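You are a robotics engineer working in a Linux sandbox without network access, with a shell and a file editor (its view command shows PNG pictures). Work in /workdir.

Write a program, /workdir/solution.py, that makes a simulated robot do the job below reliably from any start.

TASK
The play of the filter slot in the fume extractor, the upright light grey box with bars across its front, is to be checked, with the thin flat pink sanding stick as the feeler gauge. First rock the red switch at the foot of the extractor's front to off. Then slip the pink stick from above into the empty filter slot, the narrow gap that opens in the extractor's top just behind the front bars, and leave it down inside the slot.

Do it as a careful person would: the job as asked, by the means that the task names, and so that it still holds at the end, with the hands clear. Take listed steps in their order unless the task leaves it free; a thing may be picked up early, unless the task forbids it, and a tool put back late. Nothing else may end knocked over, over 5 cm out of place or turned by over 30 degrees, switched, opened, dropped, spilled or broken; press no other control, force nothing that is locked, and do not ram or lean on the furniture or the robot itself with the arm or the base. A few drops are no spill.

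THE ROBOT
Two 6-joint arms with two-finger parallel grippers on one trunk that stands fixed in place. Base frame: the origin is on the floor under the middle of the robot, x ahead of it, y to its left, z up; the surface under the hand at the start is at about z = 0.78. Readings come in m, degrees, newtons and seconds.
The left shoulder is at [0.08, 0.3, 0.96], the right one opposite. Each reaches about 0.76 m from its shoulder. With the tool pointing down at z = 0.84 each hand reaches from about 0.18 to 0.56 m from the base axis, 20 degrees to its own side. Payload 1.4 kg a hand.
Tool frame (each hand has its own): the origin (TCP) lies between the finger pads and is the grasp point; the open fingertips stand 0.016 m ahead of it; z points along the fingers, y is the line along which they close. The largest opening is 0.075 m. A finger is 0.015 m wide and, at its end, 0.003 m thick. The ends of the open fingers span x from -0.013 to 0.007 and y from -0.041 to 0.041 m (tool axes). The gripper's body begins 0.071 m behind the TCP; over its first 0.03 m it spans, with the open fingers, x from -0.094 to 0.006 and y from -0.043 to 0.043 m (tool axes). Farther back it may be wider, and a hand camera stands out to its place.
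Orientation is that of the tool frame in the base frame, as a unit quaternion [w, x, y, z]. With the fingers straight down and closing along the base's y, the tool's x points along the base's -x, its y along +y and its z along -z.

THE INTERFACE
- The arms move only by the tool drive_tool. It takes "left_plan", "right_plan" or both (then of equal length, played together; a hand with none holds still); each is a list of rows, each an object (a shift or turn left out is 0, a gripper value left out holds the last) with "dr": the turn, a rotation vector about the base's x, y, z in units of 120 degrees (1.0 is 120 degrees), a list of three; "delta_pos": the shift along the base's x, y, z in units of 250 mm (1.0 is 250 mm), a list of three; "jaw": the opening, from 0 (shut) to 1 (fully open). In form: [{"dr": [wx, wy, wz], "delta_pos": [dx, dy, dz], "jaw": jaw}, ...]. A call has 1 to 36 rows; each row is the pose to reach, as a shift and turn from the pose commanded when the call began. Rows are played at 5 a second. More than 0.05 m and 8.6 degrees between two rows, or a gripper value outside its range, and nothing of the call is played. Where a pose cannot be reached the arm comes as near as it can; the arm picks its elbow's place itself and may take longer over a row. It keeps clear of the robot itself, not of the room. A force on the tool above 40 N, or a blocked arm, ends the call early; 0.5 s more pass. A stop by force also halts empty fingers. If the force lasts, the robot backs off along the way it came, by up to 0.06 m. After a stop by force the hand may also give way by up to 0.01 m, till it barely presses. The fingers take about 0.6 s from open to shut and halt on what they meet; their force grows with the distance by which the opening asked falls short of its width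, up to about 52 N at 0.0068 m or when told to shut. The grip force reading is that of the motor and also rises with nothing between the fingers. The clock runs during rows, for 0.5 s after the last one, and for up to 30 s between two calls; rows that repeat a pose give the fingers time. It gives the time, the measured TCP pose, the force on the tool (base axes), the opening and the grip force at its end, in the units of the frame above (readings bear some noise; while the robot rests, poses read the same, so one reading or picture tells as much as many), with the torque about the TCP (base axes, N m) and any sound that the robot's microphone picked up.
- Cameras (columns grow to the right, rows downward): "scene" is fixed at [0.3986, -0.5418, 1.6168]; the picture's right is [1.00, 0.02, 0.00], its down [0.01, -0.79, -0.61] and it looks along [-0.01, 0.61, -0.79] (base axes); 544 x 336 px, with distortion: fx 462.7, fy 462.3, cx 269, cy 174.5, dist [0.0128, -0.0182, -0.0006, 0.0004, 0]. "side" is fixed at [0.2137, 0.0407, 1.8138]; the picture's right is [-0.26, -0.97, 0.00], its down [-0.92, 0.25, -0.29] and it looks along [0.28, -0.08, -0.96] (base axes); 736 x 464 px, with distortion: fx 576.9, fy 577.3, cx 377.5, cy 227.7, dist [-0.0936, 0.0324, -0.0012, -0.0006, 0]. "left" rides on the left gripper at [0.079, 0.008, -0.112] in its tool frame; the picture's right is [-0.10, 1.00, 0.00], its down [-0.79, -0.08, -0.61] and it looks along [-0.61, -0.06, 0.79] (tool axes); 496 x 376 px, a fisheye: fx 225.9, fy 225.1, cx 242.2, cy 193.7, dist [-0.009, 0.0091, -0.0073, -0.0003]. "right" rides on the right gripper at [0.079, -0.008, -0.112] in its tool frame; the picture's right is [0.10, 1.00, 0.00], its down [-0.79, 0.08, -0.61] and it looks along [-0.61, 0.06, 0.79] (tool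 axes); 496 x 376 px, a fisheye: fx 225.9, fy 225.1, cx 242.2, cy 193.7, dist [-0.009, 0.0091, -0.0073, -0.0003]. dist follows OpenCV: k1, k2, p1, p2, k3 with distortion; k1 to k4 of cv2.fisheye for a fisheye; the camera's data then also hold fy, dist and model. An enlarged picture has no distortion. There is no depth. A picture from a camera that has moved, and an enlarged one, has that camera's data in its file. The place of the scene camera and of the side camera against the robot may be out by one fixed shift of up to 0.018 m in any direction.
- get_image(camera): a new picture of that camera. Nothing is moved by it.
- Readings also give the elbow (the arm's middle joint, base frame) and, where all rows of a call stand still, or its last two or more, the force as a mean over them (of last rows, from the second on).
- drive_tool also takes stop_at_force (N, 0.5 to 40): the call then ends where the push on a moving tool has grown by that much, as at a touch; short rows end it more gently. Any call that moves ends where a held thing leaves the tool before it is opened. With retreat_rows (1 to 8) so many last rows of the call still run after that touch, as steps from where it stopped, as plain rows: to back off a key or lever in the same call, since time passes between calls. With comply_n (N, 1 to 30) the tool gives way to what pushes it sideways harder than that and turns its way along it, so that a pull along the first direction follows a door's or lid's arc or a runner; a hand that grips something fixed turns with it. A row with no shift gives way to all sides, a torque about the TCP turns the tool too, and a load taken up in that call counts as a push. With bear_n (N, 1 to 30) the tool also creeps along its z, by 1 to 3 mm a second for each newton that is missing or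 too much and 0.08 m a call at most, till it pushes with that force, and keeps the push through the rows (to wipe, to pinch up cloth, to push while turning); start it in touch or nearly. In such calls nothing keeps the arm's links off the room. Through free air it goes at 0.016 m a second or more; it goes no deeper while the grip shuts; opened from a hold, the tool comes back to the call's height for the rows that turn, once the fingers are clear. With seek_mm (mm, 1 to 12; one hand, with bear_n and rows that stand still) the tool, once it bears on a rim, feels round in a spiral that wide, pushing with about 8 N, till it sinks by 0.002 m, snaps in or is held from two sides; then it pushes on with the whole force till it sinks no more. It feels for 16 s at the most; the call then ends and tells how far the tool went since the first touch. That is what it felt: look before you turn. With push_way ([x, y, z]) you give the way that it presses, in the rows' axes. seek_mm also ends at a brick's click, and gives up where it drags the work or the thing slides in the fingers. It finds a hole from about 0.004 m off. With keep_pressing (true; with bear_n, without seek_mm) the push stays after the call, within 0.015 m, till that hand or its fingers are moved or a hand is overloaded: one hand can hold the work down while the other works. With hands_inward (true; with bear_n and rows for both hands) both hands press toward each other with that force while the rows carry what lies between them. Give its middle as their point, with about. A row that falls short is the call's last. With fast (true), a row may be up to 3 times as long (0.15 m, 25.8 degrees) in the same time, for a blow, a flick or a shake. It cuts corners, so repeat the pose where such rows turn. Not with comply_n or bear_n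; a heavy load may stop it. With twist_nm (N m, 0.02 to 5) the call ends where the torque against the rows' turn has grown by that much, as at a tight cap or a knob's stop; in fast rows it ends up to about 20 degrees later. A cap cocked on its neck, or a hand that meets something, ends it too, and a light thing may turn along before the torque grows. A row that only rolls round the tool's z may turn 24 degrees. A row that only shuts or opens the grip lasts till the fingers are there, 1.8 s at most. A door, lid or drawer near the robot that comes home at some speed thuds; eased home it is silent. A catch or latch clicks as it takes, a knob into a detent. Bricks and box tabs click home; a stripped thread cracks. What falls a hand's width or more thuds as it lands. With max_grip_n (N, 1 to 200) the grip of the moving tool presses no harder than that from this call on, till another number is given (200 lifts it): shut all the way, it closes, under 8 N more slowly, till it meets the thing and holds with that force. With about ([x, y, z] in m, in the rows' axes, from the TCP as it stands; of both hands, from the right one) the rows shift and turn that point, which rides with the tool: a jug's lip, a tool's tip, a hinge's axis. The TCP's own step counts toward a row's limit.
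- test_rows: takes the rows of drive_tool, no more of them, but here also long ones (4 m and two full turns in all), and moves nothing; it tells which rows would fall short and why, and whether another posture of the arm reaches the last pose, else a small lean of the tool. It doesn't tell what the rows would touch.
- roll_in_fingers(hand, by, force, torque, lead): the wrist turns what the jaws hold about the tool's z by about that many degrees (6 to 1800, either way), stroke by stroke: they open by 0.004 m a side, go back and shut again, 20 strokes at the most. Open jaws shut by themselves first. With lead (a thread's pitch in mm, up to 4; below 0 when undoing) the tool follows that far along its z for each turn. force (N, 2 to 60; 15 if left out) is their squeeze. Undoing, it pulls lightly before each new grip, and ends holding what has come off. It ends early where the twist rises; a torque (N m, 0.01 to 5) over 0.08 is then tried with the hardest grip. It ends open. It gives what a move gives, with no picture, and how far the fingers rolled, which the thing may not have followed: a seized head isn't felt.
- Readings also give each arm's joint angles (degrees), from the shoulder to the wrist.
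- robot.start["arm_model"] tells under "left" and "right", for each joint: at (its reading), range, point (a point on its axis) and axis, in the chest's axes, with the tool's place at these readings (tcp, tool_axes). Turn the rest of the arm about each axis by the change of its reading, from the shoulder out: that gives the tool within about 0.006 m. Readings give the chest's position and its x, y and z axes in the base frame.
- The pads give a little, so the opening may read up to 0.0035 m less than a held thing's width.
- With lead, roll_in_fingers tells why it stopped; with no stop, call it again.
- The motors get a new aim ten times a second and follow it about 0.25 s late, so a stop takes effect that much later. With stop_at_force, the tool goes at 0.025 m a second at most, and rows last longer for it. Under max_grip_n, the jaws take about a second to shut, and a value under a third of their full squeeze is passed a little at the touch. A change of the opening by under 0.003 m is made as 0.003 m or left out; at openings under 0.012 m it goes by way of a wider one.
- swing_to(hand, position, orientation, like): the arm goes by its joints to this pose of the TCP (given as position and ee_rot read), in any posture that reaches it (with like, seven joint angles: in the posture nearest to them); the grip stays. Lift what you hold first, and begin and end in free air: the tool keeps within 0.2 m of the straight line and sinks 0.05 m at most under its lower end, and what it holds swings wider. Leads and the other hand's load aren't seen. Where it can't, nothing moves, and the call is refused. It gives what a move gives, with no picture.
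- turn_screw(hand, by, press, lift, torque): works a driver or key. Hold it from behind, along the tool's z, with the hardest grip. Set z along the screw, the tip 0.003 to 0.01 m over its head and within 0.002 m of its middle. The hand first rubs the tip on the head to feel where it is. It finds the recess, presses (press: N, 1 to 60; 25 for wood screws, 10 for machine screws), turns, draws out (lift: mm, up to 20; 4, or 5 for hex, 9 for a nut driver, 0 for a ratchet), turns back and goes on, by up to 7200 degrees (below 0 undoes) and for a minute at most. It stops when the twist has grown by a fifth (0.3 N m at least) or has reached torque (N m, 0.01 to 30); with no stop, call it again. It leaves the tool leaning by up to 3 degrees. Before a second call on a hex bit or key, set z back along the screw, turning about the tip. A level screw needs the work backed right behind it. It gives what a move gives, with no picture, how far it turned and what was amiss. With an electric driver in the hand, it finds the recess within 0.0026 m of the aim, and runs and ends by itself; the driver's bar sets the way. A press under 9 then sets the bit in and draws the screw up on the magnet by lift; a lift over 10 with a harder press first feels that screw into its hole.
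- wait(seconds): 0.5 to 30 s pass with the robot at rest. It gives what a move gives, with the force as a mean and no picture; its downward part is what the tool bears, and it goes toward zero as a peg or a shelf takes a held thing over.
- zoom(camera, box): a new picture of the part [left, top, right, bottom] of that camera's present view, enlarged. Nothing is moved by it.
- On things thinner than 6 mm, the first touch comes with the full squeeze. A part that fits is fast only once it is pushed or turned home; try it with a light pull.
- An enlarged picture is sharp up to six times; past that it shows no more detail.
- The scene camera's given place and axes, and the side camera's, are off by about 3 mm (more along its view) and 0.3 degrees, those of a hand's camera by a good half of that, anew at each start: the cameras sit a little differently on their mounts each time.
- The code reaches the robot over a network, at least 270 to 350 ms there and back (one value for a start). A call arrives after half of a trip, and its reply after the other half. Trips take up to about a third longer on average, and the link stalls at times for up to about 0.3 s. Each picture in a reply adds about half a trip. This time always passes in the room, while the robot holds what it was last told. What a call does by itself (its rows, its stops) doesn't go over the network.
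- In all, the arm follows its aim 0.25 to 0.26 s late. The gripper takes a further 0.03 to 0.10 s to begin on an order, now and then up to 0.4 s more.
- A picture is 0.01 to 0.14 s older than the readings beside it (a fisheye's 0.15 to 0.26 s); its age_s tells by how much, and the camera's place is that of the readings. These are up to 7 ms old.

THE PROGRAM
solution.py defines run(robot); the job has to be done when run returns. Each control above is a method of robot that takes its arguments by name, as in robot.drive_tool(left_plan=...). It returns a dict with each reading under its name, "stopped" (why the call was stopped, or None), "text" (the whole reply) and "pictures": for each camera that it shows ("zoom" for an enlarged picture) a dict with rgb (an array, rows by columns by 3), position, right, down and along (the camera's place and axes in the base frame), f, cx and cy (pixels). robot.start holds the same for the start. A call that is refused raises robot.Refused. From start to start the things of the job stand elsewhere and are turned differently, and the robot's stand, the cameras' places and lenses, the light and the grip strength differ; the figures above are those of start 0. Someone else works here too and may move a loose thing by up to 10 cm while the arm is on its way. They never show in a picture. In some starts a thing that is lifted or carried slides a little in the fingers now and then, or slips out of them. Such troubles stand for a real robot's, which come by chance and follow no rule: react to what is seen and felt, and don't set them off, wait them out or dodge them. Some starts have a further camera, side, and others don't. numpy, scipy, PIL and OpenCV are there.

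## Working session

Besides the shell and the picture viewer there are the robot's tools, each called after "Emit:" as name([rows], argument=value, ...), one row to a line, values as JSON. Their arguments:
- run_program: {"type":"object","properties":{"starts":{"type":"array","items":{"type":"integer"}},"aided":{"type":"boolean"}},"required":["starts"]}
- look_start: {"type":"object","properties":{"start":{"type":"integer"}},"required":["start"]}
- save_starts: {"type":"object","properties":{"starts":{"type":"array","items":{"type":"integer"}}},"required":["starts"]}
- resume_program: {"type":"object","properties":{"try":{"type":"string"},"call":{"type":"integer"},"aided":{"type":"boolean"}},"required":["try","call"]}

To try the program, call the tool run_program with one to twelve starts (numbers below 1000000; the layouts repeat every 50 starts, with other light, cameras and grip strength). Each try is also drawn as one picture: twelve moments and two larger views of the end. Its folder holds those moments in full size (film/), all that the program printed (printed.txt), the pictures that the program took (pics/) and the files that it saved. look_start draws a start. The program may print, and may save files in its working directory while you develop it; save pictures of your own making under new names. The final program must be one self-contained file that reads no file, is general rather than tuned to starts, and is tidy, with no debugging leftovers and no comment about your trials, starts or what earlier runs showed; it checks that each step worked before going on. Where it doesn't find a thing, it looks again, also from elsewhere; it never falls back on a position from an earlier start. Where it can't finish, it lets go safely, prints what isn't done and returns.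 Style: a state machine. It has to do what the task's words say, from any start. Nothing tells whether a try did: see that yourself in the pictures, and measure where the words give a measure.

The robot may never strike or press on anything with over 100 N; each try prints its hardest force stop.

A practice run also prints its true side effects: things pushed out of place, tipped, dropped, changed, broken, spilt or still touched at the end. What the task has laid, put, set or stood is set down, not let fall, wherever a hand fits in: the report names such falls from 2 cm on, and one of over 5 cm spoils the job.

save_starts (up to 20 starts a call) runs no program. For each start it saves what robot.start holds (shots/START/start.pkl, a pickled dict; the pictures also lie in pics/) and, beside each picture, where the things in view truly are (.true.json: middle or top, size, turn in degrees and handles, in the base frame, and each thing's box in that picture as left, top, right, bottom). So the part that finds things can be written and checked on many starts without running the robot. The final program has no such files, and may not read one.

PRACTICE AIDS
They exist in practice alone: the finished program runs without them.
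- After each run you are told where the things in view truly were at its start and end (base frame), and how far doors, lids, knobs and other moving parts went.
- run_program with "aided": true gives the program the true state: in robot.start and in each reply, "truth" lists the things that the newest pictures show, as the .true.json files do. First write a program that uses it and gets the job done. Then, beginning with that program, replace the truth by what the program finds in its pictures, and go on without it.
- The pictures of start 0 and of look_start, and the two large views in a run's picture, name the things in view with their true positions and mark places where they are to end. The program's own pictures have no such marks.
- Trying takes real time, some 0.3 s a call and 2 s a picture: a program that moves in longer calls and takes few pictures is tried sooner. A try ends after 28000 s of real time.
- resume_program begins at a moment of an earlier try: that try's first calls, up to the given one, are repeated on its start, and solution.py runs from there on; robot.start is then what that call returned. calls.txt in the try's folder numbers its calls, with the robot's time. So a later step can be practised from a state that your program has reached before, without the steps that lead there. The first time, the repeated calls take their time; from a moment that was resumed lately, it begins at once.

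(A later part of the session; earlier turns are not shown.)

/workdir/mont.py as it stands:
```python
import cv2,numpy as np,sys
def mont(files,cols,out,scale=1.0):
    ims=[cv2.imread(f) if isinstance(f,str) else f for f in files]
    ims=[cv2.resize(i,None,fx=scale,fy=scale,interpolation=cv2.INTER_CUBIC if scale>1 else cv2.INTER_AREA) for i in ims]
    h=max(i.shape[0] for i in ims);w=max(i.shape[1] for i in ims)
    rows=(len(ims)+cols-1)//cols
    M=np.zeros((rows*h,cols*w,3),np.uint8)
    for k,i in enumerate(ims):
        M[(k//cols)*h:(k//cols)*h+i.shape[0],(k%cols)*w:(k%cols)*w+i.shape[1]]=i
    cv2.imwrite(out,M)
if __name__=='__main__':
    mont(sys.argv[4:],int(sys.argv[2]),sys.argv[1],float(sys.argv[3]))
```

View /workdir/v/scenes.png

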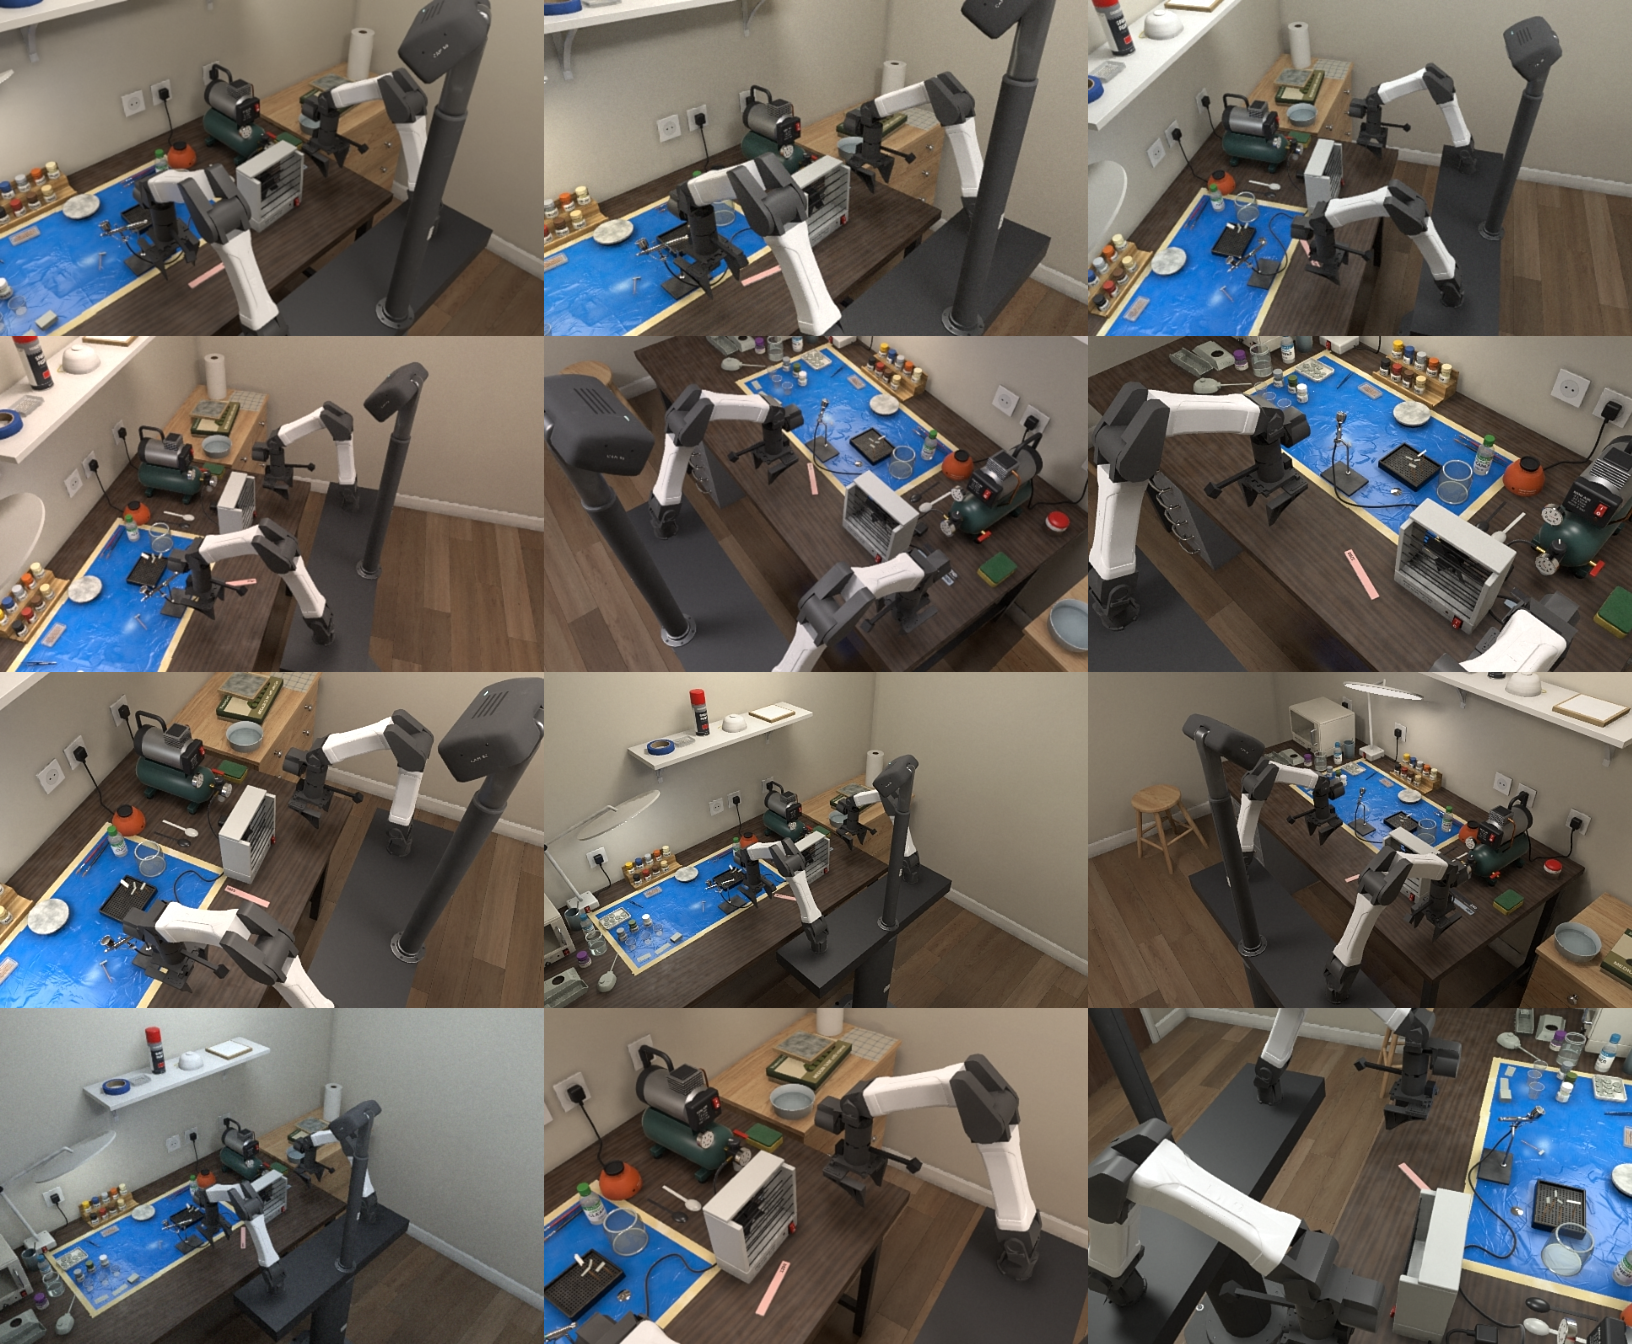

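View /workdir/v/side0.png

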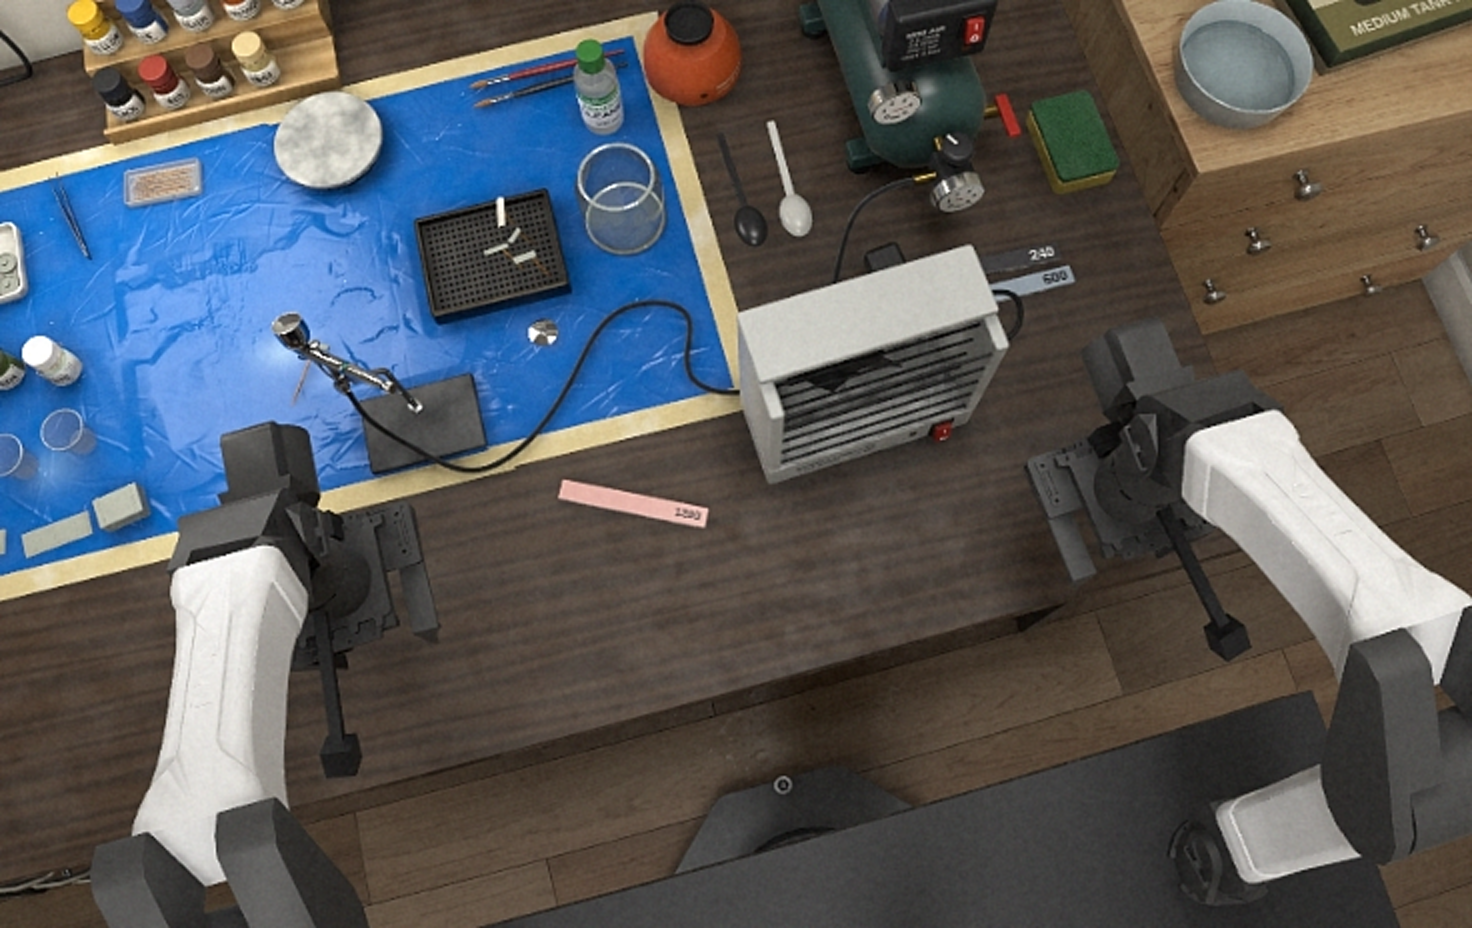

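```bash
cd /workdir; cat > solution.py <<'E'
import numpy as np, cv2, pickle
def run(robot):
    print(robot.start.keys())
    tr={t['name']:t for t in robot.start['truth']}
    print(robot.start['truth'])
    out={}
    for cam in ('scene','side'):
        p=robot.start['pictures'][cam]
        def proj(X):
            d=np.array(X)-p['position']
            z=d@p['along']
            return np.array([p['cx']+p['f']*(d@p['right'])/z,p['cy']+p['f']*(d@p['down'])/z]),z
        c,z=proj(tr['fume extractor']['centre'])
        r=0.16*p['f']/z
        box=[int(c[0]-r*1.3),int(c[1]-r),int(c[0]+r*1.3),int(c[1]+r)]
        o=robot.zoom(camera=cam,box=box); print(o['text']); 
        print({k:(v if k!='rgb' else v.shape) for k,v in o['pictures']['zoom'].items()})
        out[cam]=o['pictures']['zoom']
        c,z=proj(tr['extractor switch']['centre'])
        r=0.06*p['f']/z
        box=[int(c[0]-r*1.3),int(c[1]-r),int(c[0]+r*1.3),int(c[1]+r)]
        o=robot.zoom(camera=cam,box=box); print(o['text']); 
        print({k:(v if k!='rgb' else v.shape) for k,v in o['pictures']['zoom'].items()})
        out[cam+'_sw']=o['pictures']['zoom']
    o=robot.zoom(camera='right',box=[200,200,400,350]); print(o['text'])
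    print({k:(v if k!='rgb' else v.shape) for k,v in o['pictures']['zoom'].items()})
    pickle.dump(out,open('z.pkl','wb'))
E
```

```text
(no output)
```

Emit:
run_program(starts=[8,16], aided=true)

```text
start 8: the program ran to its end; ended at 3 s after 5 calls; force stops 0; side effects: none; picture: runs/003_start8/film.png
truly, at the start (base frame, m): extractor switch middle [0.527, -0.163, 0.803], turned to 12.0 degrees (shut -12.0, open 12.0); sanding stick middle [0.485, 0.066, 0.783], turned 71.0 degrees; extractor filter slot top [0.546, -0.094, 0.824], turned -87.0 degrees; airbrush needle stop middle [0.645, 0.295, 0.939], turned to 0.0 degrees (shut 0.0, open 270.0); fume extractor cord middle [0.626, -0.222, 0.807]; fume extractor middle [0.574, -0.093, 0.882], turned -87.0 degrees; sanding stick middle [0.655, -0.274, 0.783], turned -90.0 degrees; extractor rotor middle [0.587, -0.092, 0.899], turned to 0.1 degrees (shut 0.0, open 360.0); airbrush holder middle [0.677, 0.315, 0.852], turned -90.0 degrees; airbrush middle [0.691, 0.345, 0.908], turned -134.0 degrees; sanding stick middle [0.685, -0.27, 0.783], turned -92.0 degrees; airbrush trigger middle [0.705, 0.354, 0.919], turned to -0.0 degrees (shut 0.0, open 22.0); fume extractor plug middle [0.697, -0.161, 0.801], turned -83.0 degrees; pressure knob middle [0.745, -0.23, 0.916], turned to 150.0 degrees (shut 0.0, open 300.0); braided air hose middle [0.675, 0.074, 0.799]; airbrush cup lid middle [0.73, 0.175, 0.785], turned -90.0 degrees
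truly, at the end (base frame, m): extractor switch middle [0.527, -0.163, 0.803], turned to 12.0 degrees (shut -12.0, open 12.0); sanding stick middle [0.485, 0.066, 0.783], turned 71.0 degrees; extractor filter slot top [0.546, -0.094, 0.824], turned -87.0 degrees; airbrush needle stop middle [0.645, 0.295, 0.939], turned to 0.0 degrees (shut 0.0, open 270.0); fume extractor cord middle [0.626, -0.222, 0.807]; fume extractor middle [0.574, -0.093, 0.882], turned -87.0 degrees; sanding stick middle [0.655, -0.274, 0.783], turned -90.0 degrees; extractor rotor middle [0.587, -0.092, 0.899], turned to 0.1 degrees (shut 0.0, open 360.0); airbrush holder middle [0.677, 0.315, 0.852], turned -90.0 degrees; airbrush middle [0.691, 0.345, 0.908], turned -134.0 degrees; sanding stick middle [0.685, -0.27, 0.783], turned -92.0 degrees; airbrush trigger middle [0.705, 0.354, 0.919], turned to -0.0 degrees (shut 0.0, open 22.0); fume extractor plug middle [0.697, -0.161, 0.801], turned -83.0 degrees; pressure knob middle [0.745, -0.23, 0.916], turned to 150.0 degrees (shut 0.0, open 300.0); braided air hose middle [0.675, 0.074, 0.799]; airbrush cup lid middle [0.73, 0.175, 0.785], turned -90.0 degrees
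truly, parts that move: extractor switch turns from -12 (shut) to 12 (open) degrees: 12 at the start, 12 to 12 on the way, 12 at the end; airbrush needle stop turns from 0 (shut) to 270 (open) degrees: 0 at the start, 0 to 0 on the way, 0 at the end; extractor rotor turns from 0 (shut) to 360 (open) degrees: 0.1 at the start, 0.1 to 0.1 on the way, 0.1 at the end; airbrush trigger turns from 0 (shut) to 22 (open) degrees: -0 at the start, -0 to -0 on the way, -0 at the end; pressure knob turns from 0 (shut) to 300 (open) degrees: 150 at the start, 150 to 150 on the way, 150 at the end
4, 0.019, 0.006], 'yaw': -92.0, 'tilt': 0, 'foot_top_z': [0.78, 0.786]}, {'name': 'airbrush trigger', 'centre': [0.705, 0.354, 0.919], 'handles': [[0.707, 0.354, 0.924]], 'moves': 'turns', 'axis': [0.64, -0.73, -0.23], 'pivot': [0.699, 0.352, 0.906], 'now': -0.0, 'shut_open': [0.0, 22.0]}, {'name': 'fume extractor plug', 'centre': [0.697, -0.161, 0.801], 'size': [0.036, 0.04, 0.043], 'yaw': -83.0, 'tilt': 2, 'foot_top_z': [0.779, 0.824]}, {'name': 'pressure knob', 'centre': [0.745, -0.23, 0.916], 'handles': [[0.745, -0.23, 0.92]], 'moves': 'turns', 'axis': [0.0, 0.0, -1.0], 'pivot': [0.745, -0.23, 0.899], 'now': 150.0, 'shut_open': [0.0, 300.0]}, {'name': 'braided air hose', 'centre': [0.675, 0.074, 0.799], 'corners': [[0.745, -0.194, 0.88], [0.681, 0.348, 0.872], [0.657, 0.336, 0.827], [0.745, -0.194, 0.88]], 'top_z': 0.88}, {'name': 'airbrush cup lid', 'centre': [0.73, 0.175, 0.785], 'size': [0.028, 0.028, 0.009], 'yaw': -90.0, 'tilt': 0, 'foot_top_z': [0.781, 0.79]}]
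2.11 times; it has an f, cx and cy of its own
{'position': array([ 0.0784, -0.3299,  1.6716]), 'right': array([ 0.699 , -0.7151,  0.    ]), 'down': array([-0.5474, -0.535 , -0.6436]), 'along': array([ 0.4602,  0.4498, -0.7654]), 'f': 974.2, 'cx': 90.1, 'cy': 53.7, 'age_s': 0.11, 'rgb': (333, 544, 3)}
5.64 times; it has an f, cx and cy of its own
{'position': array([ 0.0784, -0.3299,  1.6716]), 'right': array([ 0.699 , -0.7151,  0.    ]), 'down': array([-0.5474, -0.535 , -0.6436]), 'along': array([ 0.4602,  0.4498, -0.7654]), 'f': 2608.7, 'cx': -260.0, 'cy': -448.3, 'age_s': 0.055, 'rgb': (333, 544, 3)}
2.41 times; it has an f, cx and cy of its own
{'position': array([0.3412, 0.2171, 1.7887]), 'right': array([-0.9493, -0.3145,  0.    ]), 'down': array([-0.2932,  0.8848, -0.3622]), 'along': array([ 0.1139, -0.3438, -0.9321]), 'f': 1390.2, 'cx': 546.5, 'cy': 252.5, 'age_s': 0.107, 'rgb': (461, 736, 3)}
7.19 times; it has an f, cx and cy of its own
{'position': array([0.3412, 0.2171, 1.7887]), 'right': array([-0.9493, -0.3145,  0.    ]), 'down': array([-0.2932,  0.8848, -0.3622]), 'along': array([ 0.1139, -0.3438, -0.9321]), 'f': 4146.2, 'cx': 594.9, 'cy': 364.7, 'age_s': 0.052, 'rgb': (461, 736, 3)}
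1.67 times; it has an f, cx and cy of its own
{'position': array([ 0.3162, -0.308 ,  0.9986]), 'right': array([-0.1044,  0.9945, -0.0036]), 'down': array([0.7937, 0.0856, 0.6022]), 'along': array([ 0.5992,  0.0601, -0.7983]), 'f': 377.5, 'cx': 86.0, 'cy': 38.8, 'age_s': 0.22, 'rgb': (496, 496, 3)}

start 16: the program ran to its end; ended at 3 s after 5 calls; force stops 0; side effects: none; picture: runs/003_start16/film.png
truly, at the start (base frame, m): extractor switch middle [0.527, -0.163, 0.803], turned to 12.0 degrees (shut -12.0, open 12.0); sanding stick middle [0.475, -0.019, 0.783], turned -78.0 degrees; extractor filter slot top [0.546, -0.094, 0.824], turned -87.0 degrees; fume extractor cord middle [0.626, -0.222, 0.807]; airbrush needle stop middle [0.645, 0.295, 0.939], turned to 0.0 degrees (shut 0.0, open 270.0); fume extractor middle [0.574, -0.093, 0.882], turned -87.0 degrees; sanding stick middle [0.655, -0.274, 0.783], turned -90.0 degrees; extractor rotor middle [0.587, -0.092, 0.899], turned to 0.1 degrees (shut 0.0, open 360.0); airbrush holder middle [0.677, 0.315, 0.852], turned -90.0 degrees; sanding stick middle [0.685, -0.27, 0.783], turned -92.0 degrees; airbrush middle [0.691, 0.345, 0.908], turned -134.0 degrees; airbrush trigger middle [0.705, 0.354, 0.919], turned to -0.0 degrees (shut 0.0, open 22.0); fume extractor plug middle [0.697, -0.161, 0.801], turned -83.0 degrees; pressure knob middle [0.745, -0.23, 0.916], turned to 150.0 degrees (shut 0.0, open 300.0); braided air hose middle [0.675, 0.074, 0.799]; airbrush cup lid middle [0.73, 0.175, 0.785], turned -90.0 degrees
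truly, at the end (base frame, m): extractor switch middle [0.527, -0.163, 0.803], turned to 12.0 degrees (shut -12.0, open 12.0); sanding stick middle [0.475, -0.019, 0.783], turned -78.0 degrees; extractor filter slot top [0.546, -0.094, 0.824], turned -87.0 degrees; fume extractor cord middle [0.626, -0.222, 0.807]; airbrush needle stop middle [0.645, 0.295, 0.939], turned to 0.0 degrees (shut 0.0, open 270.0); fume extractor middle [0.574, -0.093, 0.882], turned -87.0 degrees; sanding stick middle [0.655, -0.274, 0.783], turned -90.0 degrees; extractor rotor middle [0.587, -0.092, 0.899], turned to 0.1 degrees (shut 0.0, open 360.0); airbrush holder middle [0.677, 0.315, 0.852], turned -90.0 degrees; sanding stick middle [0.685, -0.27, 0.783], turned -92.0 degrees; airbrush middle [0.691, 0.345, 0.908], turned -134.0 degrees; airbrush trigger middle [0.705, 0.354, 0.919], turned to -0.0 degrees (shut 0.0, open 22.0); fume extractor plug middle [0.697, -0.161, 0.801], turned -83.0 degrees; pressure knob middle [0.745, -0.23, 0.916], turned to 150.0 degrees (shut 0.0, open 300.0); braided air hose middle [0.675, 0.074, 0.799]; airbrush cup lid middle [0.73, 0.175, 0.785], turned -90.0 degrees
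truly, parts that move: extractor switch turns from -12 (shut) to 12 (open) degrees: 12 at the start, 12 to 12 on the way, 12 at the end; airbrush needle stop turns from 0 (shut) to 270 (open) degrees: 0 at the start, 0 to 0 on the way, 0 at the end; extractor rotor turns from 0 (shut) to 360 (open) degrees: 0.1 at the start, 0.1 to 0.1 on the way, 0.1 at the end; airbrush trigger turns from 0 (shut) to 22 (open) degrees: -0 at the start, -0 to -0 on the way, -0 at the end; pressure knob turns from 0 (shut) to 300 (open) degrees: 150 at the start, 150 to 150 on the way, 150 at the end
027, 0.073], 'yaw': -134.0, 'tilt': 26, 'foot_top_z': [0.847, 0.969]}, {'name': 'airbrush trigger', 'centre': [0.705, 0.354, 0.919], 'handles': [[0.707, 0.354, 0.924]], 'moves': 'turns', 'axis': [0.64, -0.73, -0.23], 'pivot': [0.699, 0.352, 0.906], 'now': -0.0, 'shut_open': [0.0, 22.0]}, {'name': 'fume extractor plug', 'centre': [0.697, -0.161, 0.801], 'size': [0.036, 0.04, 0.043], 'yaw': -83.0, 'tilt': 2, 'foot_top_z': [0.779, 0.824]}, {'name': 'pressure knob', 'centre': [0.745, -0.23, 0.916], 'handles': [[0.745, -0.23, 0.92]], 'moves': 'turns', 'axis': [0.0, 0.0, -1.0], 'pivot': [0.745, -0.23, 0.899], 'now': 150.0, 'shut_open': [0.0, 300.0]}, {'name': 'braided air hose', 'centre': [0.675, 0.074, 0.799], 'corners': [[0.745, -0.194, 0.88], [0.681, 0.348, 0.872], [0.657, 0.336, 0.827], [0.745, -0.194, 0.88]], 'top_z': 0.88}, {'name': 'airbrush cup lid', 'centre': [0.73, 0.175, 0.785], 'size': [0.028, 0.028, 0.009], 'yaw': -90.0, 'tilt': 0, 'foot_top_z': [0.781, 0.79]}]
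2.28 times; it has an f, cx and cy of its own
{'position': array([0.1217, 0.3756, 1.6668]), 'right': array([-0.8326, -0.5538,  0.    ]), 'down': array([-0.3998,  0.6011, -0.6919]), 'along': array([ 0.3832, -0.5761, -0.722 ]), 'f': 1048.7, 'cx': 394.8, 'cy': 83.2, 'age_s': 0.031, 'rgb': (333, 544, 3)}
6.52 times; it has an f, cx and cy of its own
{'position': array([0.1217, 0.3756, 1.6668]), 'right': array([-0.8326, -0.5538,  0.    ]), 'down': array([-0.3998,  0.6011, -0.6919]), 'along': array([ 0.3832, -0.5761, -0.722 ]), 'f': 3002.5, 'cx': 382.9, 'cy': -140.7, 'age_s': 0.043, 'rgb': (333, 544, 3)}
3.25 times; it has an f, cx and cy of its own
{'position': array([ 0.2822, -0.0789,  2.1641]), 'right': array([-0.3164, -0.9486,  0.    ]), 'down': array([-0.9408,  0.3138, -0.1285]), 'along': array([ 0.1219, -0.0407, -0.9917]), 'f': 1872.9, 'cx': 484.4, 'cy': 397.6, 'age_s': 0.035, 'rgb': (461, 736, 3)}
9.22 times; it has an f, cx and cy of its own
{'position': array([ 0.2822, -0.0789,  2.1641]), 'right': array([-0.3164, -0.9486,  0.    ]), 'down': array([-0.9408,  0.3138, -0.1285]), 'along': array([ 0.1219, -0.0407, -0.9917]), 'f': 5319.5, 'cx': 363.1, 'cy': 550.3, 'age_s': 0.023, 'rgb': (461, 736, 3)}
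1.67 times; it has an f, cx and cy of its own
{'position': array([ 0.3183, -0.308 ,  0.9976]), 'right': array([-0.1058,  0.9944, -0.0075]), 'down': array([0.7829, 0.0879, 0.616 ]), 'along': array([ 0.6132,  0.0593, -0.7877]), 'f': 377.5, 'cx': 86.0, 'cy': 38.8, 'age_s': 0.23, 'rgb': (496, 496, 3)}
```

```bash
cd /workdir; ls runs/003_start8 runs/003_start8/pics; cat runs/003_start8/calls.txt; python3 mont.py v/a.png 2 1.0 runs/003_start8/pics/00[1-4]_zoom.png runs/003_start16/pics/00[1-4]_zoom.png
```

```text
runs/003_start8:
calls.txt
film
film.png
pics
printed.txt
solution.py
z.pkl

runs/003_start8/pics:
000_left.json
000_left.png
000_right.json
000_right.png
000_scene.json
000_scene.png
000_side.json
000_side.png
001_zoom.json
001_zoom.png
002_zoom.json
002_zoom.png
003_zoom.json
003_zoom.png
004_zoom.json
004_zoom.png
005_zoom.json
005_zoom.png
1 0.2 s zoom
2 0.7 s zoom
3 1.2 s zoom
4 1.7 s zoom
5 2.2 s zoom
```

View /workdir/v/a.png

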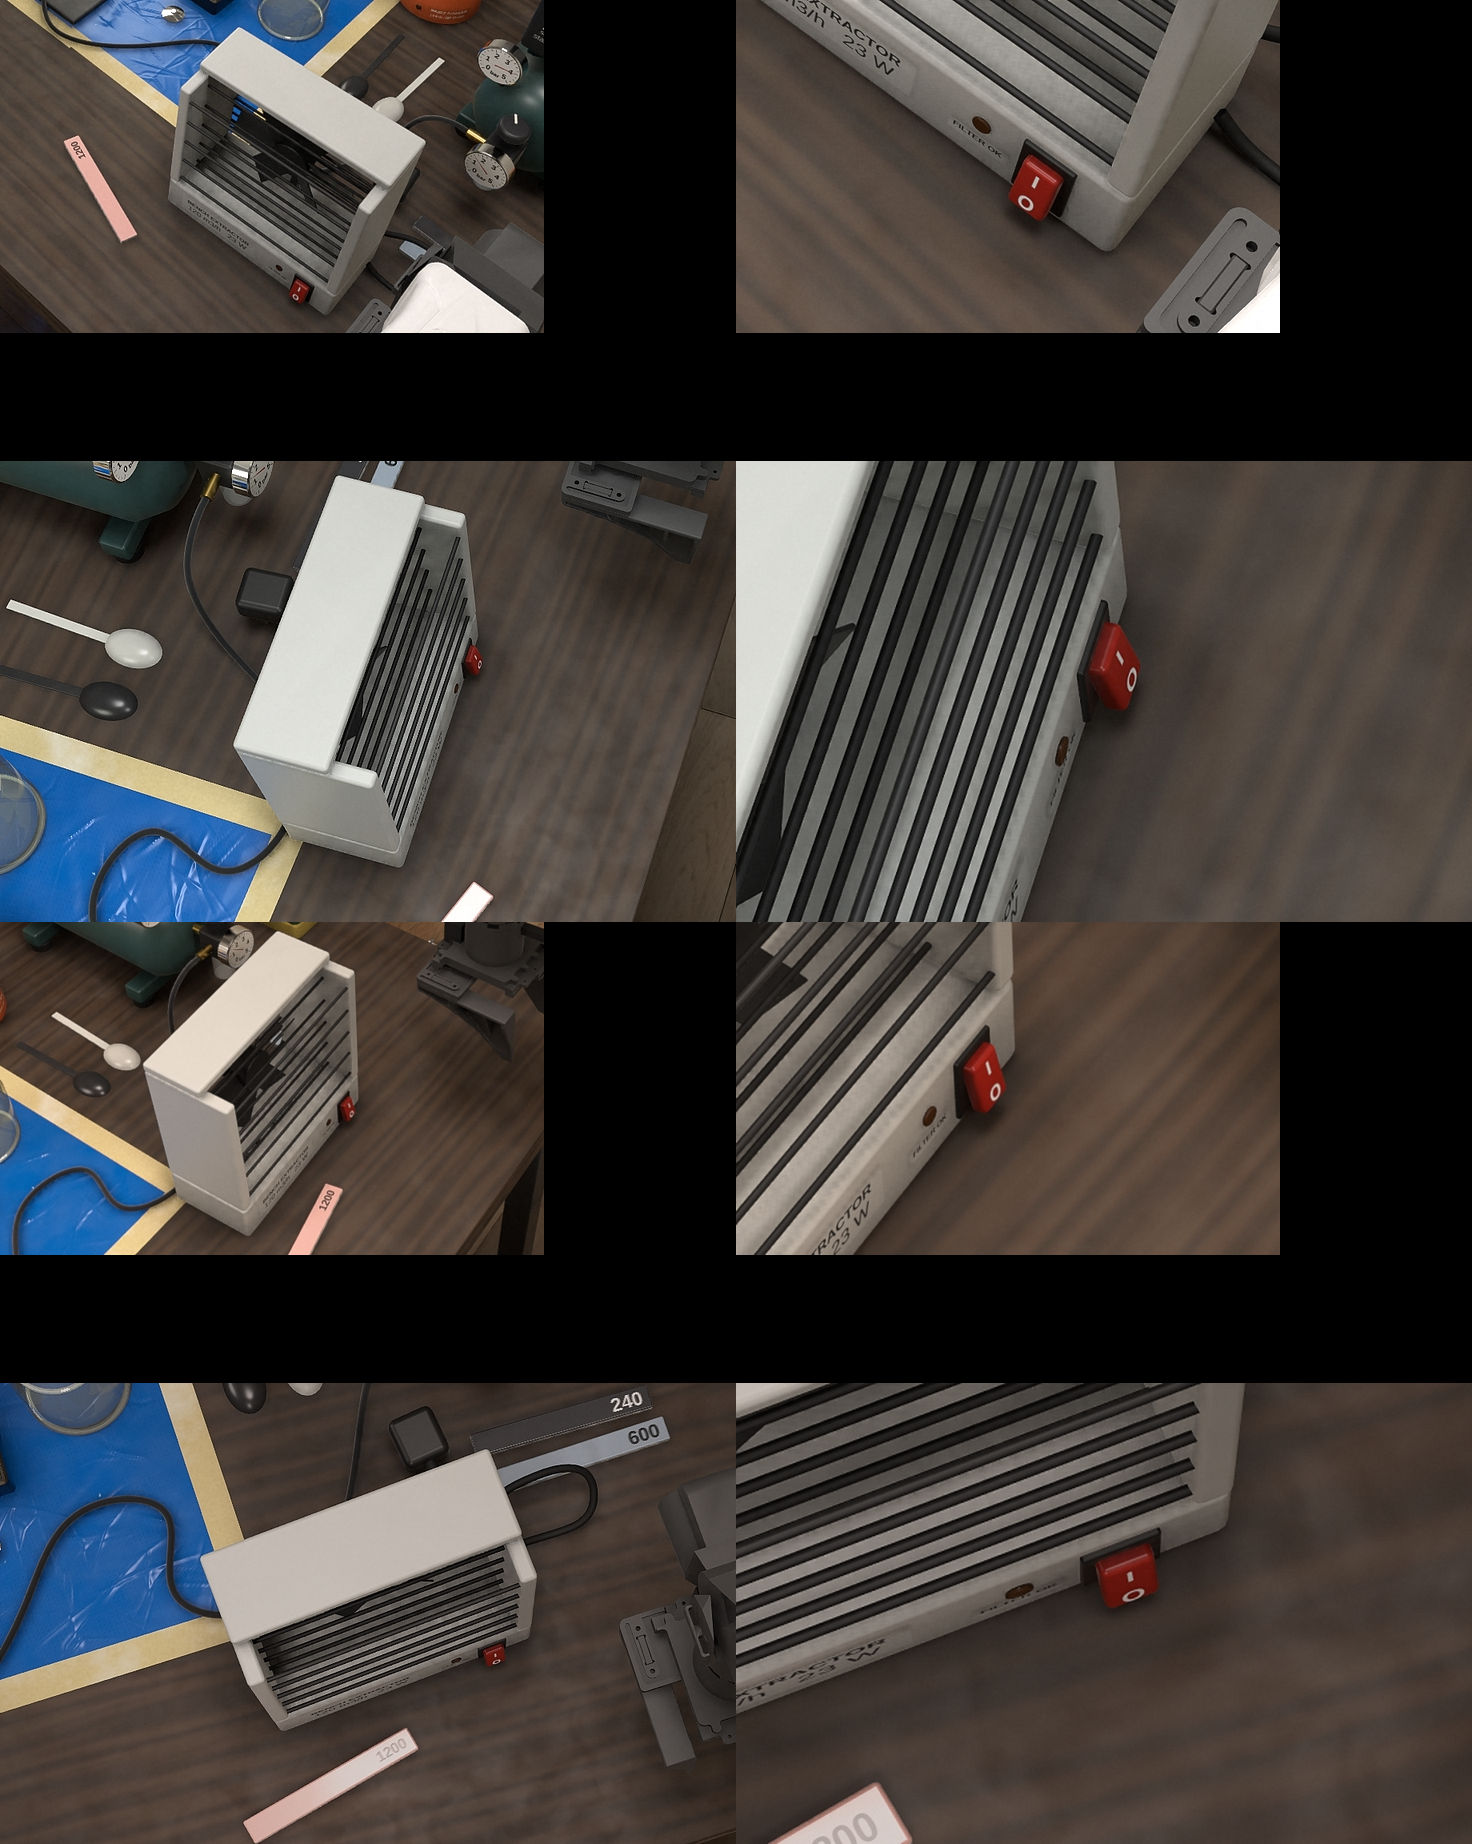

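```bash
cd /workdir; cat > lib.py <<'E'
import numpy as np, cv2, pickle, json, glob
from scipy.spatial.transform import Rotation as Rot
def rv(v): return Rot.from_rotvec(v).as_matrix()
def pose(R=np.eye(3),p=(0,0,0)):
    T=np.eye(4);T[:3,:3]=R;T[:3,3]=p;return T
def inv(T): return pose(T[:3,:3].T,-T[:3,:3].T@T[:3,3])
def app(T,P): return np.asarray(P)@T[:3,:3].T+T[:3,3]
def rz(d): return rv([0,0,np.radians(d)])
def ry(d): return rv([0,np.radians(d),0])
def rx(d): return rv([np.radians(d),0,0])
def loadpic(path):
    d=json.load(open(path.replace('.png','.json')))
    d={k:(np.array(v) if isinstance(v,list) else v) for k,v in d.items()}
    d['rgb']=cv2.imread(path)[:,:,::-1].copy()
    return d
def camT(p):
    R=np.stack([p['right'],p['down'],p['along']],1)
    u,_,vt=np.linalg.svd(R)
    return pose(u@vt,p['position'])
def projc(p,P):
    P=np.atleast_2d(P); fx=p['f'];fy=p.get('fy',fx);m=p.get('model')
    if m=='fisheye':
        r=np.hypot(P[:,0],P[:,1])+1e-12;t=np.arctan2(r,P[:,2]);k=p['dist']
        s=t*(1+k[0]*t**2+k[1]*t**4+k[2]*t**6+k[3]*t**8)/r
        x,y=P[:,0]*s,P[:,1]*s
    else:
        x,y=P[:,0]/P[:,2],P[:,1]/P[:,2]
        if m=='radial':
            k1,k2,p1,p2,k3=p['dist'];r2=x*x+y*y;s=1+k1*r2+k2*r2**2+k3*r2**3
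            x,y=x*s+2*p1*x*y+p2*(r2+2*x*x),y*s+p1*(r2+2*y*y)+2*p2*x*y
    return np.stack([p['cx']+fx*x,p['cy']+fy*y],1)
def truth(s):
    T={};st=[]
    for f in glob.glob(f'shots/{s}/pics/*.true.json'):
        for t in json.load(open(f))['things']:
            if t['name']=='sanding stick': st.append(t)
            else: T[t['name']]=t
    T['pink']=max(st,key=lambda t:t['centre'][1])
    return T
class Arm:
    def __init__(s,m,chest):
        i=[0,1,3,4,5,6]
        s.at=np.array(m['at'])[i];s.rng=np.array(m['range'])[i]
        s.pt=np.array(m['point'])[i]+chest;s.ax=np.array(m['axis'])[i];s.ax/=np.linalg.norm(s.ax,axis=1)[:,None]
        u,_,vt=np.linalg.svd(np.array(m['tool_axes']).T)
        s.T0=pose(u@vt,np.array(m['tcp'])+chest)
    def fk(s,q,full=False):
        T=np.eye(4);P=[];A=[]
        for k in range(6):
            P.append(app(T,s.pt[k]));A.append(T[:3,:3]@s.ax[k])
            R=cv2.Rodrigues(s.ax[k]*np.radians(q[k]-s.at[k]))[0]
            T=T@pose(R,s.pt[k]-R@s.pt[k])
        T=T@s.T0
        return (T,np.array(P),np.array(A)) if full else T
    def ik(s,G,q=None,n=60):
        q=(s.at if q is None else q).copy()
        for _ in range(n):
            T,P,A=s.fk(q,True)
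            e=np.r_[G[:3,3]-T[:3,3],0.2*cv2.Rodrigues(G[:3,:3]@T[:3,:3].T)[0].ravel()]
            if np.linalg.norm(e)<2e-4:break
            J=np.vstack([np.cross(A,T[:3,3]-P).T,0.2*A.T])
            d=np.linalg.solve(J.T@J+1e-4*np.eye(6),J.T@e)
            d*=min(1,0.4/np.abs(d).max())
            q=np.clip(q+np.degrees(d),s.rng[:,0],s.rng[:,1])
        return q,np.linalg.norm(e)
    def margin(s,q): return np.minimum(q-s.rng[:,0],s.rng[:,1]-q).min()
DOWN=np.diag([-1.,1,-1])
E
cat > t1.py <<'E'
from lib import *
d=pickle.load(open('shots/0/start.pkl','rb'))
L=Arm(d['arm_model']['left'],np.array(d['chest position']));R=Arm(d['arm_model']['right'],np.array(d['chest position']))
np.set_printoptions(precision=1,suppress=True,linewidth=150)
print('switch')
for sw in [(0.427,-0.113),(0.427,-0.213),(0.527,-0.113),(0.527,-0.213)]:
  for pitch in (35,50,60):
    for roll in (90,-90):
        o=[]
        for back in (0.012,0.06):
            Rm=rz(3)@ry(-pitch)@DOWN@rz(roll)
            q,e=R.ik(pose(Rm,[sw[0]-back,sw[1],0.805]))
            o.append((q,round(e,4)))
        print(sw,pitch,roll,*o[0],*o[1])
print('slot')
for sl in [(0.446,-0.044),(0.446,-0.144),(0.546,-0.044),(0.546,-0.144)]:
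  for th in (0,20,35):
    for yaw in (0,-20):
        o=[]
        for z in (1.14,0.97):
            Rm=rz(3+yaw)@ry(-90+th)@DOWN
            q,e=L.ik(pose(Rm,[sl[0],sl[1]+0.04,z]))
            o.append((q,round(e,4)))
        print(sl,th,yaw,*o[0],*o[1])
E
python3 t1.py
```

```text
switch
(0.427, -0.113) 35 90 [ 27.8  19.8 138.3 -10.5 103.9 110.7] 0.0 [ 32.8  13.2 147.9 -12.4 106.6 115.2] 0.0
(0.427, -0.113) 35 -90 [ 41.3  27.  125.3  -1.1 110.8 -57.1] 0.0 [ 47.2  21.8 133.5  -2.  113.6 -51.5] 0.0
(0.427, -0.113) 50 90 [ 30.7  24.4 149.7 -40.7 110.8 108.6] 0.0 [ 36.8  19.9 158.8 -43.4 115.3 113.3] 0.0
(0.427, -0.113) 50 -90 [ 44.9  29.5 136.1 -27.2 120.7 -60.1] 0.0001 [ 51.7  25.4 143.2 -26.9 125.1 -53.9] 0.0
(0.427, -0.113) 60 90 [ 32.4  33.5 154.5 -64.4 115.2 105.7] 0.0 [ 39.3  32.2 163.1 -69.7 120.9 110.2] 0.0
(0.427, -0.113) 60 -90 [ 46.9  35.4 141.  -47.7 126.9 -64.3] 0.0 [ 54.2  32.2 147.7 -47.3 132.5 -58.1] 0.0
(0.427, -0.213) 35 90 [  8.3  14.9 146.6 -16.3  93.   94.3] 0.0 [ 10.1   6.9 157.6 -19.3  94.1  95.8] 0.0
(0.427, -0.213) 35 -90 [ 26.1  18.3 140.7 -11.8 103.  -70.8] 0.0 [ 31.   11.5 150.5 -13.8 105.6 -66.4] 0.0002
(0.427, -0.213) 50 90 [  9.   21.8 158.6 -50.3  94.6  93.9] 0.0001 [ 11.3  18.3 169.5 -57.4  96.4  95.4] 0.0
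(0.427, -0.213) 50 -90 [ 28.9  23.4 152.2 -42.6 109.5 -72.7] 0.0 [ 35.   19.1 161.4 -45.8 114.  -68.1] 0.0
(0.427, -0.213) 60 90 [  9.5  34.7 163.1 -77.6  95.6  93.2] 0.0 [ 12.1  39.1 173.5 -88.   97.9  94.6] 0.0234
(0.427, -0.213) 60 -90 [ 30.6  33.4 156.9 -67.2 113.6 -75.4] 0.0 [ 37.5  32.7 165.7 -73.4 119.4 -71. ] 0.0
(0.527, -0.113) 35 90 [ 20.9  33.7 114.6  -2.  100.1 104.8] 0.0001 [ 23.7  26.8 126.6  -6.7 101.7 107.2] 0.0002
(0.527, -0.113) 35 -90 [ 32.3  39.6 103.2   5.8 106.3 -65.3] 0.0 [ 36.1  33.3 114.6   1.7 108.3 -61.9] 0.0
(0.527, -0.113) 50 90 [ 22.5  34.8 127.6 -30.8 104.8 102.8] 0.0 [ 25.8  29.6 138.7 -36.  107.3 105.1] 0.0
(0.527, -0.113) 50 -90 [ 34.6  39.6 116.5 -21.5 113.7 -68.4] 0.0001 [ 39.   34.5 126.7 -25.1 116.7 -65. ] 0.0001
(0.527, -0.113) 60 90 [ 23.4  39.8 133.2 -51.3 107.6 100.5] 0.0 [ 27.1  36.3 143.9 -57.8 110.7 102.6] 0.0
(0.527, -0.113) 60 -90 [ 35.9  43.2 122.3 -41.  118.1 -72.1] 0.0 [ 40.6  39.2 132.  -45.1 121.9 -69. ] 0.0
(0.527, -0.213) 35 90 [  6.   30.  121.5  -6.5  91.7  92.5] 0.0 [  6.9  22.8 134.  -11.7  92.3  93.2] 0.0
(0.527, -0.213) 35 -90 [ 19.4  32.4 117.   -3.3  99.3 -76.4] 0.0 [ 22.2  25.5 129.   -8.  100.9 -74.1] 0.0
(0.527, -0.213) 50 90 [  6.3  32.  134.5 -36.5  92.5  92.1] 0.0 [  7.4  26.8 146.4 -43.1  93.3  92.8] 0.0001
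(0.527, -0.213) 50 -90 [ 20.9  33.8 130.  -32.4 103.6 -78.3] 0.0 [ 24.1  28.6 141.1 -37.7 106.  -76. ] 0.0
(0.527, -0.213) 60 90 [  6.5  38.  139.9 -57.9  93.   91.7] 0.0 [  7.6  35.2 151.4 -66.5  94.   92.3] 0.0001
(0.527, -0.213) 60 -90 [ 21.8  39.1 135.5 -53.2 106.2 -80.3] 0.0001 [ 25.3  35.7 146.2 -60.  109.2 -78.4] 0.0002
slot
(0.446, -0.044) 0 0 [ 54.9   8.4 103.8 -22.2 147.9  -0. ] 0.0002 [ 54.9  25.8 124.6 -60.4 147.9  -0. ] 0.0
(0.446, -0.044) 0 -20 [ 48.4  -0.3 113.2 -22.8 121.3  -0. ] 0.0 [ 48.4  19.4 135.  -64.4 121.3  -0. ] 0.0
(0.446, -0.044) 20 0 [ 51.8  15.2  74.   33.  140.2  25.9] 0.0001 [ 51.8  18.4 109.4  -5.5 140.2  25.9] 0.0001
(0.446, -0.044) 20 -20 [ 46.3   5.8  87.9  19.  117.4  10.9] 0.0 [ 46.3  11.8 120.8 -19.9 117.4  10.9] 0.0
(0.446, -0.044) 35 0 [ 48.4  30.8  39.3  68.2 129.8  35.7] 0.0001 [ 48.4  21.7  93.2  23.4 129.8  35.6] 0.0002
(0.446, -0.044) 35 -20 [ 44.1  18.4  60.3  49.5 111.9  16.4] 0.0 [ 44.1  15.1 104.2   8.9 111.9  16.4] 0.0
(0.446, -0.144) 0 0 [ 61.9  27.4  78.7 -16.1 154.9  -0. ] 0.0 [ 61.9  39.9  99.8 -49.8 154.9  -0. ] 0.0
(0.446, -0.144) 0 -20 [ 57.4  17.   93.3 -20.2 130.4  -0. ] 0.0 [ 57.4  32.2 113.7 -55.9 130.4  -0. ] 0.0
(0.446, -0.144) 20 0 [ 59.2  46.8  22.4  58.7 146.2  32.9] 0.0001 [ 59.2  36.   81.4  10.6 146.2  33. ] 0.0
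(0.446, -0.144) 20 -20 [ 55.3  25.   62.6  27.2 125.6  15.1] 0.0001 [ 55.3  27.1  98.9 -11.1 125.6  15.1] 0.0
(0.446, -0.144) 35 0 [ 56.1  39.   33.8  63.4 134.4  39.1] 0.0359 [ 56.1  42.3  60.1  41.3 134.7  43.8] 0.0
(0.446, -0.144) 35 -20 [ 53.   41.2  26.2  62.5 118.7  22.2] 0.0128 [ 53.   31.8  79.7  19.3 118.8  22.6] 0.0
(0.546, -0.044) 0 0 [ 44.3  22.7  85.5 -18.2 137.3  -0. ] 0.0 [ 44.3  36.5 106.1 -52.6 137.3  -0. ] 0.0
(0.546, -0.044) 0 -20 [ 38.   15.5  95.2 -20.7 111.   -0. ] 0.0002 [ 38.   31.1 115.6 -56.7 111.   -0. ] 0.0
(0.546, -0.044) 20 0 [ 42.1  32.9  49.8  34.5 131.7  18.9] 0.0 [ 42.1  32.1  90.5  -5.3 131.7  18.9] 0.0
(0.546, -0.044) 20 -20 [ 36.8  23.4  65.9  21.8 108.6   7. ] 0.0001 [ 36.8  26.6 100.7 -16.2 108.6   7. ] 0.0
(0.546, -0.044) 35 0 [ 39.5  43.2  24.9  63.2 123.5  26.7] 0.0282 [ 39.5  37.6  69.9  26.  123.6  27.7] 0.0001
(0.546, -0.044) 35 -20 [ 35.5  43.5  21.9  60.2 105.1  10.7] 0.0078 [ 35.5  31.6  81.2  13.7 105.1  10.9] 0.0
(0.546, -0.144) 0 0 [ 52.2  42.2  55.1  -7.3 145.2  -0. ] 0.0001 [ 52.2  50.3  80.4 -40.8 145.2  -0. ] 0.0002
(0.546, -0.144) 0 -20 [ 47.4  31.2  73.  -14.2 120.4  -0. ] 0.0 [ 47.4  42.7  94.8 -47.4 120.4  -0. ] 0.0
(0.546, -0.144) 20 0 [ 50.   48.9  26.9  42.1 138.1  22.2] 0.03 [ 50.   50.   59.   12.1 138.6  24.4] 0.0001
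(0.546, -0.144) 20 -20 [ 45.9  53.7  13.8  45.  117.   10.6] 0.0006 [ 45.9  40.7  77.6  -5.7 117.   10.7] 0.0
(0.546, -0.144) 35 0 [ 47.5  47.5  24.9  59.  128.8  31.4] 0.0739 [ 47.5  70.6   8.7  57.4 129.1  34.2] 0.0054
(0.546, -0.144) 35 -20 [ 44.3  46.4  24.9  53.5 111.9  15.4] 0.0508 [ 44.4  49.8  50.2  28.3 112.1  16.5] 0.0
```

```bash
cd /workdir; cat > dev_head.py <<'E'

class Dev:
    def __init__(s,robot):
        s.r=robot;s.o=robot.start;s.log=[]
        ch=np.array(robot.start['chest position'])
        s.arm={h:Arm(robot.start['arm_model'][h],ch) for h in('left','right')} if 'arm_model' in robot.start else None
    def T(s,h):
        w,x,y,z=s.o[h+'_ee_rot'];return pose(Rot.from_quat([x,y,z,w]).as_matrix(),s.o[h+'_position'])
    def q(s,h): return np.array(s.o[h+'_joint angles'])[[0,1,3,4,5,6]]
    def move(s,h,G,jaw=None,step=0.03,hold=1,**kw):
        T=s.T(h);dp=G[:3,3]-T[:3,3];dr=Rot.from_matrix(G[:3,:3]@T[:3,:3].T).as_rotvec(degrees=True)
        n=int(max(1,np.ceil(np.linalg.norm(dp)/step),np.ceil(np.linalg.norm(dr)/7)))
        rows=[{'dr':list(dr*k/n/120),'delta_pos':list(dp*k/n/0.25)} for k in list(range(1,n+1))+[n]*hold]
        if jaw is not None:
            for r in rows:r['jaw']=jaw
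        s.o=s.r.drive_tool(**{h+'_plan':rows},**kw)
        T=s.T(h)
        print(h,'t',s.o['t'],'err',((T[:3,3]-G[:3,3])*1000).round(1),Rot.from_matrix(T[:3,:3]@G[:3,:3].T).as_rotvec(degrees=True).round(1),'F',s.o[h+'_force'],'w',s.o[h+'_width'],s.o['stopped'],list(s.o.get('pictures',{})))
        return s.o
    def pic(s,c):
        o=s.r.get_image(camera=c);return o['pictures'][c]
    def zoom(s,c,box):
        o=s.r.zoom(camera=c,box=[int(round(b)) for b in box]);return o['pictures']['zoom']
    def zoom_at(s,c,X,r):
        p=s.r.start['pictures'][c];P=app(inv(camT(p)),X);u=projc(p,P)[0];r=r*p['f']/P[2]
        H,W=p['rgb'].shape[:2]
        return s.zoom(c,[max(0,u[0]-r*1.5),max(0,u[1]-r),min(W,u[0]+r*1.5),min(H,u[1]+r)])
E
cat > e1.py <<'E'
def run(robot):
    D=Dev(robot)
    tr={t['name']:t for t in robot.start['truth']}
    sw=np.array(tr['extractor switch']['centre'])
    D.move('left',pose(DOWN,[0.35,0.3,1.0]))
    print(D.o['text'])
    D.move('left',pose(rz(-20)@ry(-50)@DOWN,[0.42,0.12,1.05]),jaw=0)
    D.move('left',pose(rz(-20)@ry(-80)@DOWN,[0.47,0.05,1.1]),jaw=0)
    D.zoom_at('scene',D.T('left')[:3,3]-0.08*D.T('left')[:3,2],0.13)
    D.zoom_at('side',D.T('left')[:3,3]-0.08*D.T('left')[:3,2],0.13)
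    D.move('left',pose(rz(0)@ry(-80)@DOWN,[0.52,-0.06,1.14]),jaw=0.25)
    D.pic('left')
    D.move('left',pose(rz(0)@ry(-80)@DOWN,[0.52,-0.06,1.05]),jaw=0.25)
    D.pic('left')
    D.move('left',pose(rz(-20)@ry(-50)@DOWN,[0.42,0.2,1.1]),jaw=1)
    D.pic('left')
    D.move('right',pose(DOWN,[0.33,-0.3,0.95]),jaw=0)
    D.move('right',pose(rz(3)@ry(-45)@DOWN@rz(-90),[sw[0]-0.1,sw[1],0.92]))
    D.pic('right')
    D.move('right',pose(rz(3)@ry(-45)@DOWN@rz(-90),[sw[0]-0.05,sw[1],0.83]))
    D.pic('right')
    D.zoom('right',[142,150,342,300])
    D.zoom_at('scene',D.T('right')[:3,3]-0.06*D.T('right')[:3,2],0.13)
    D.zoom_at('side',D.T('right')[:3,3]-0.06*D.T('right')[:3,2],0.13)
    print(D.o['text'])
E
cat lib.py dev_head.py e1.py > solution.py
```

```text
(no output)
```

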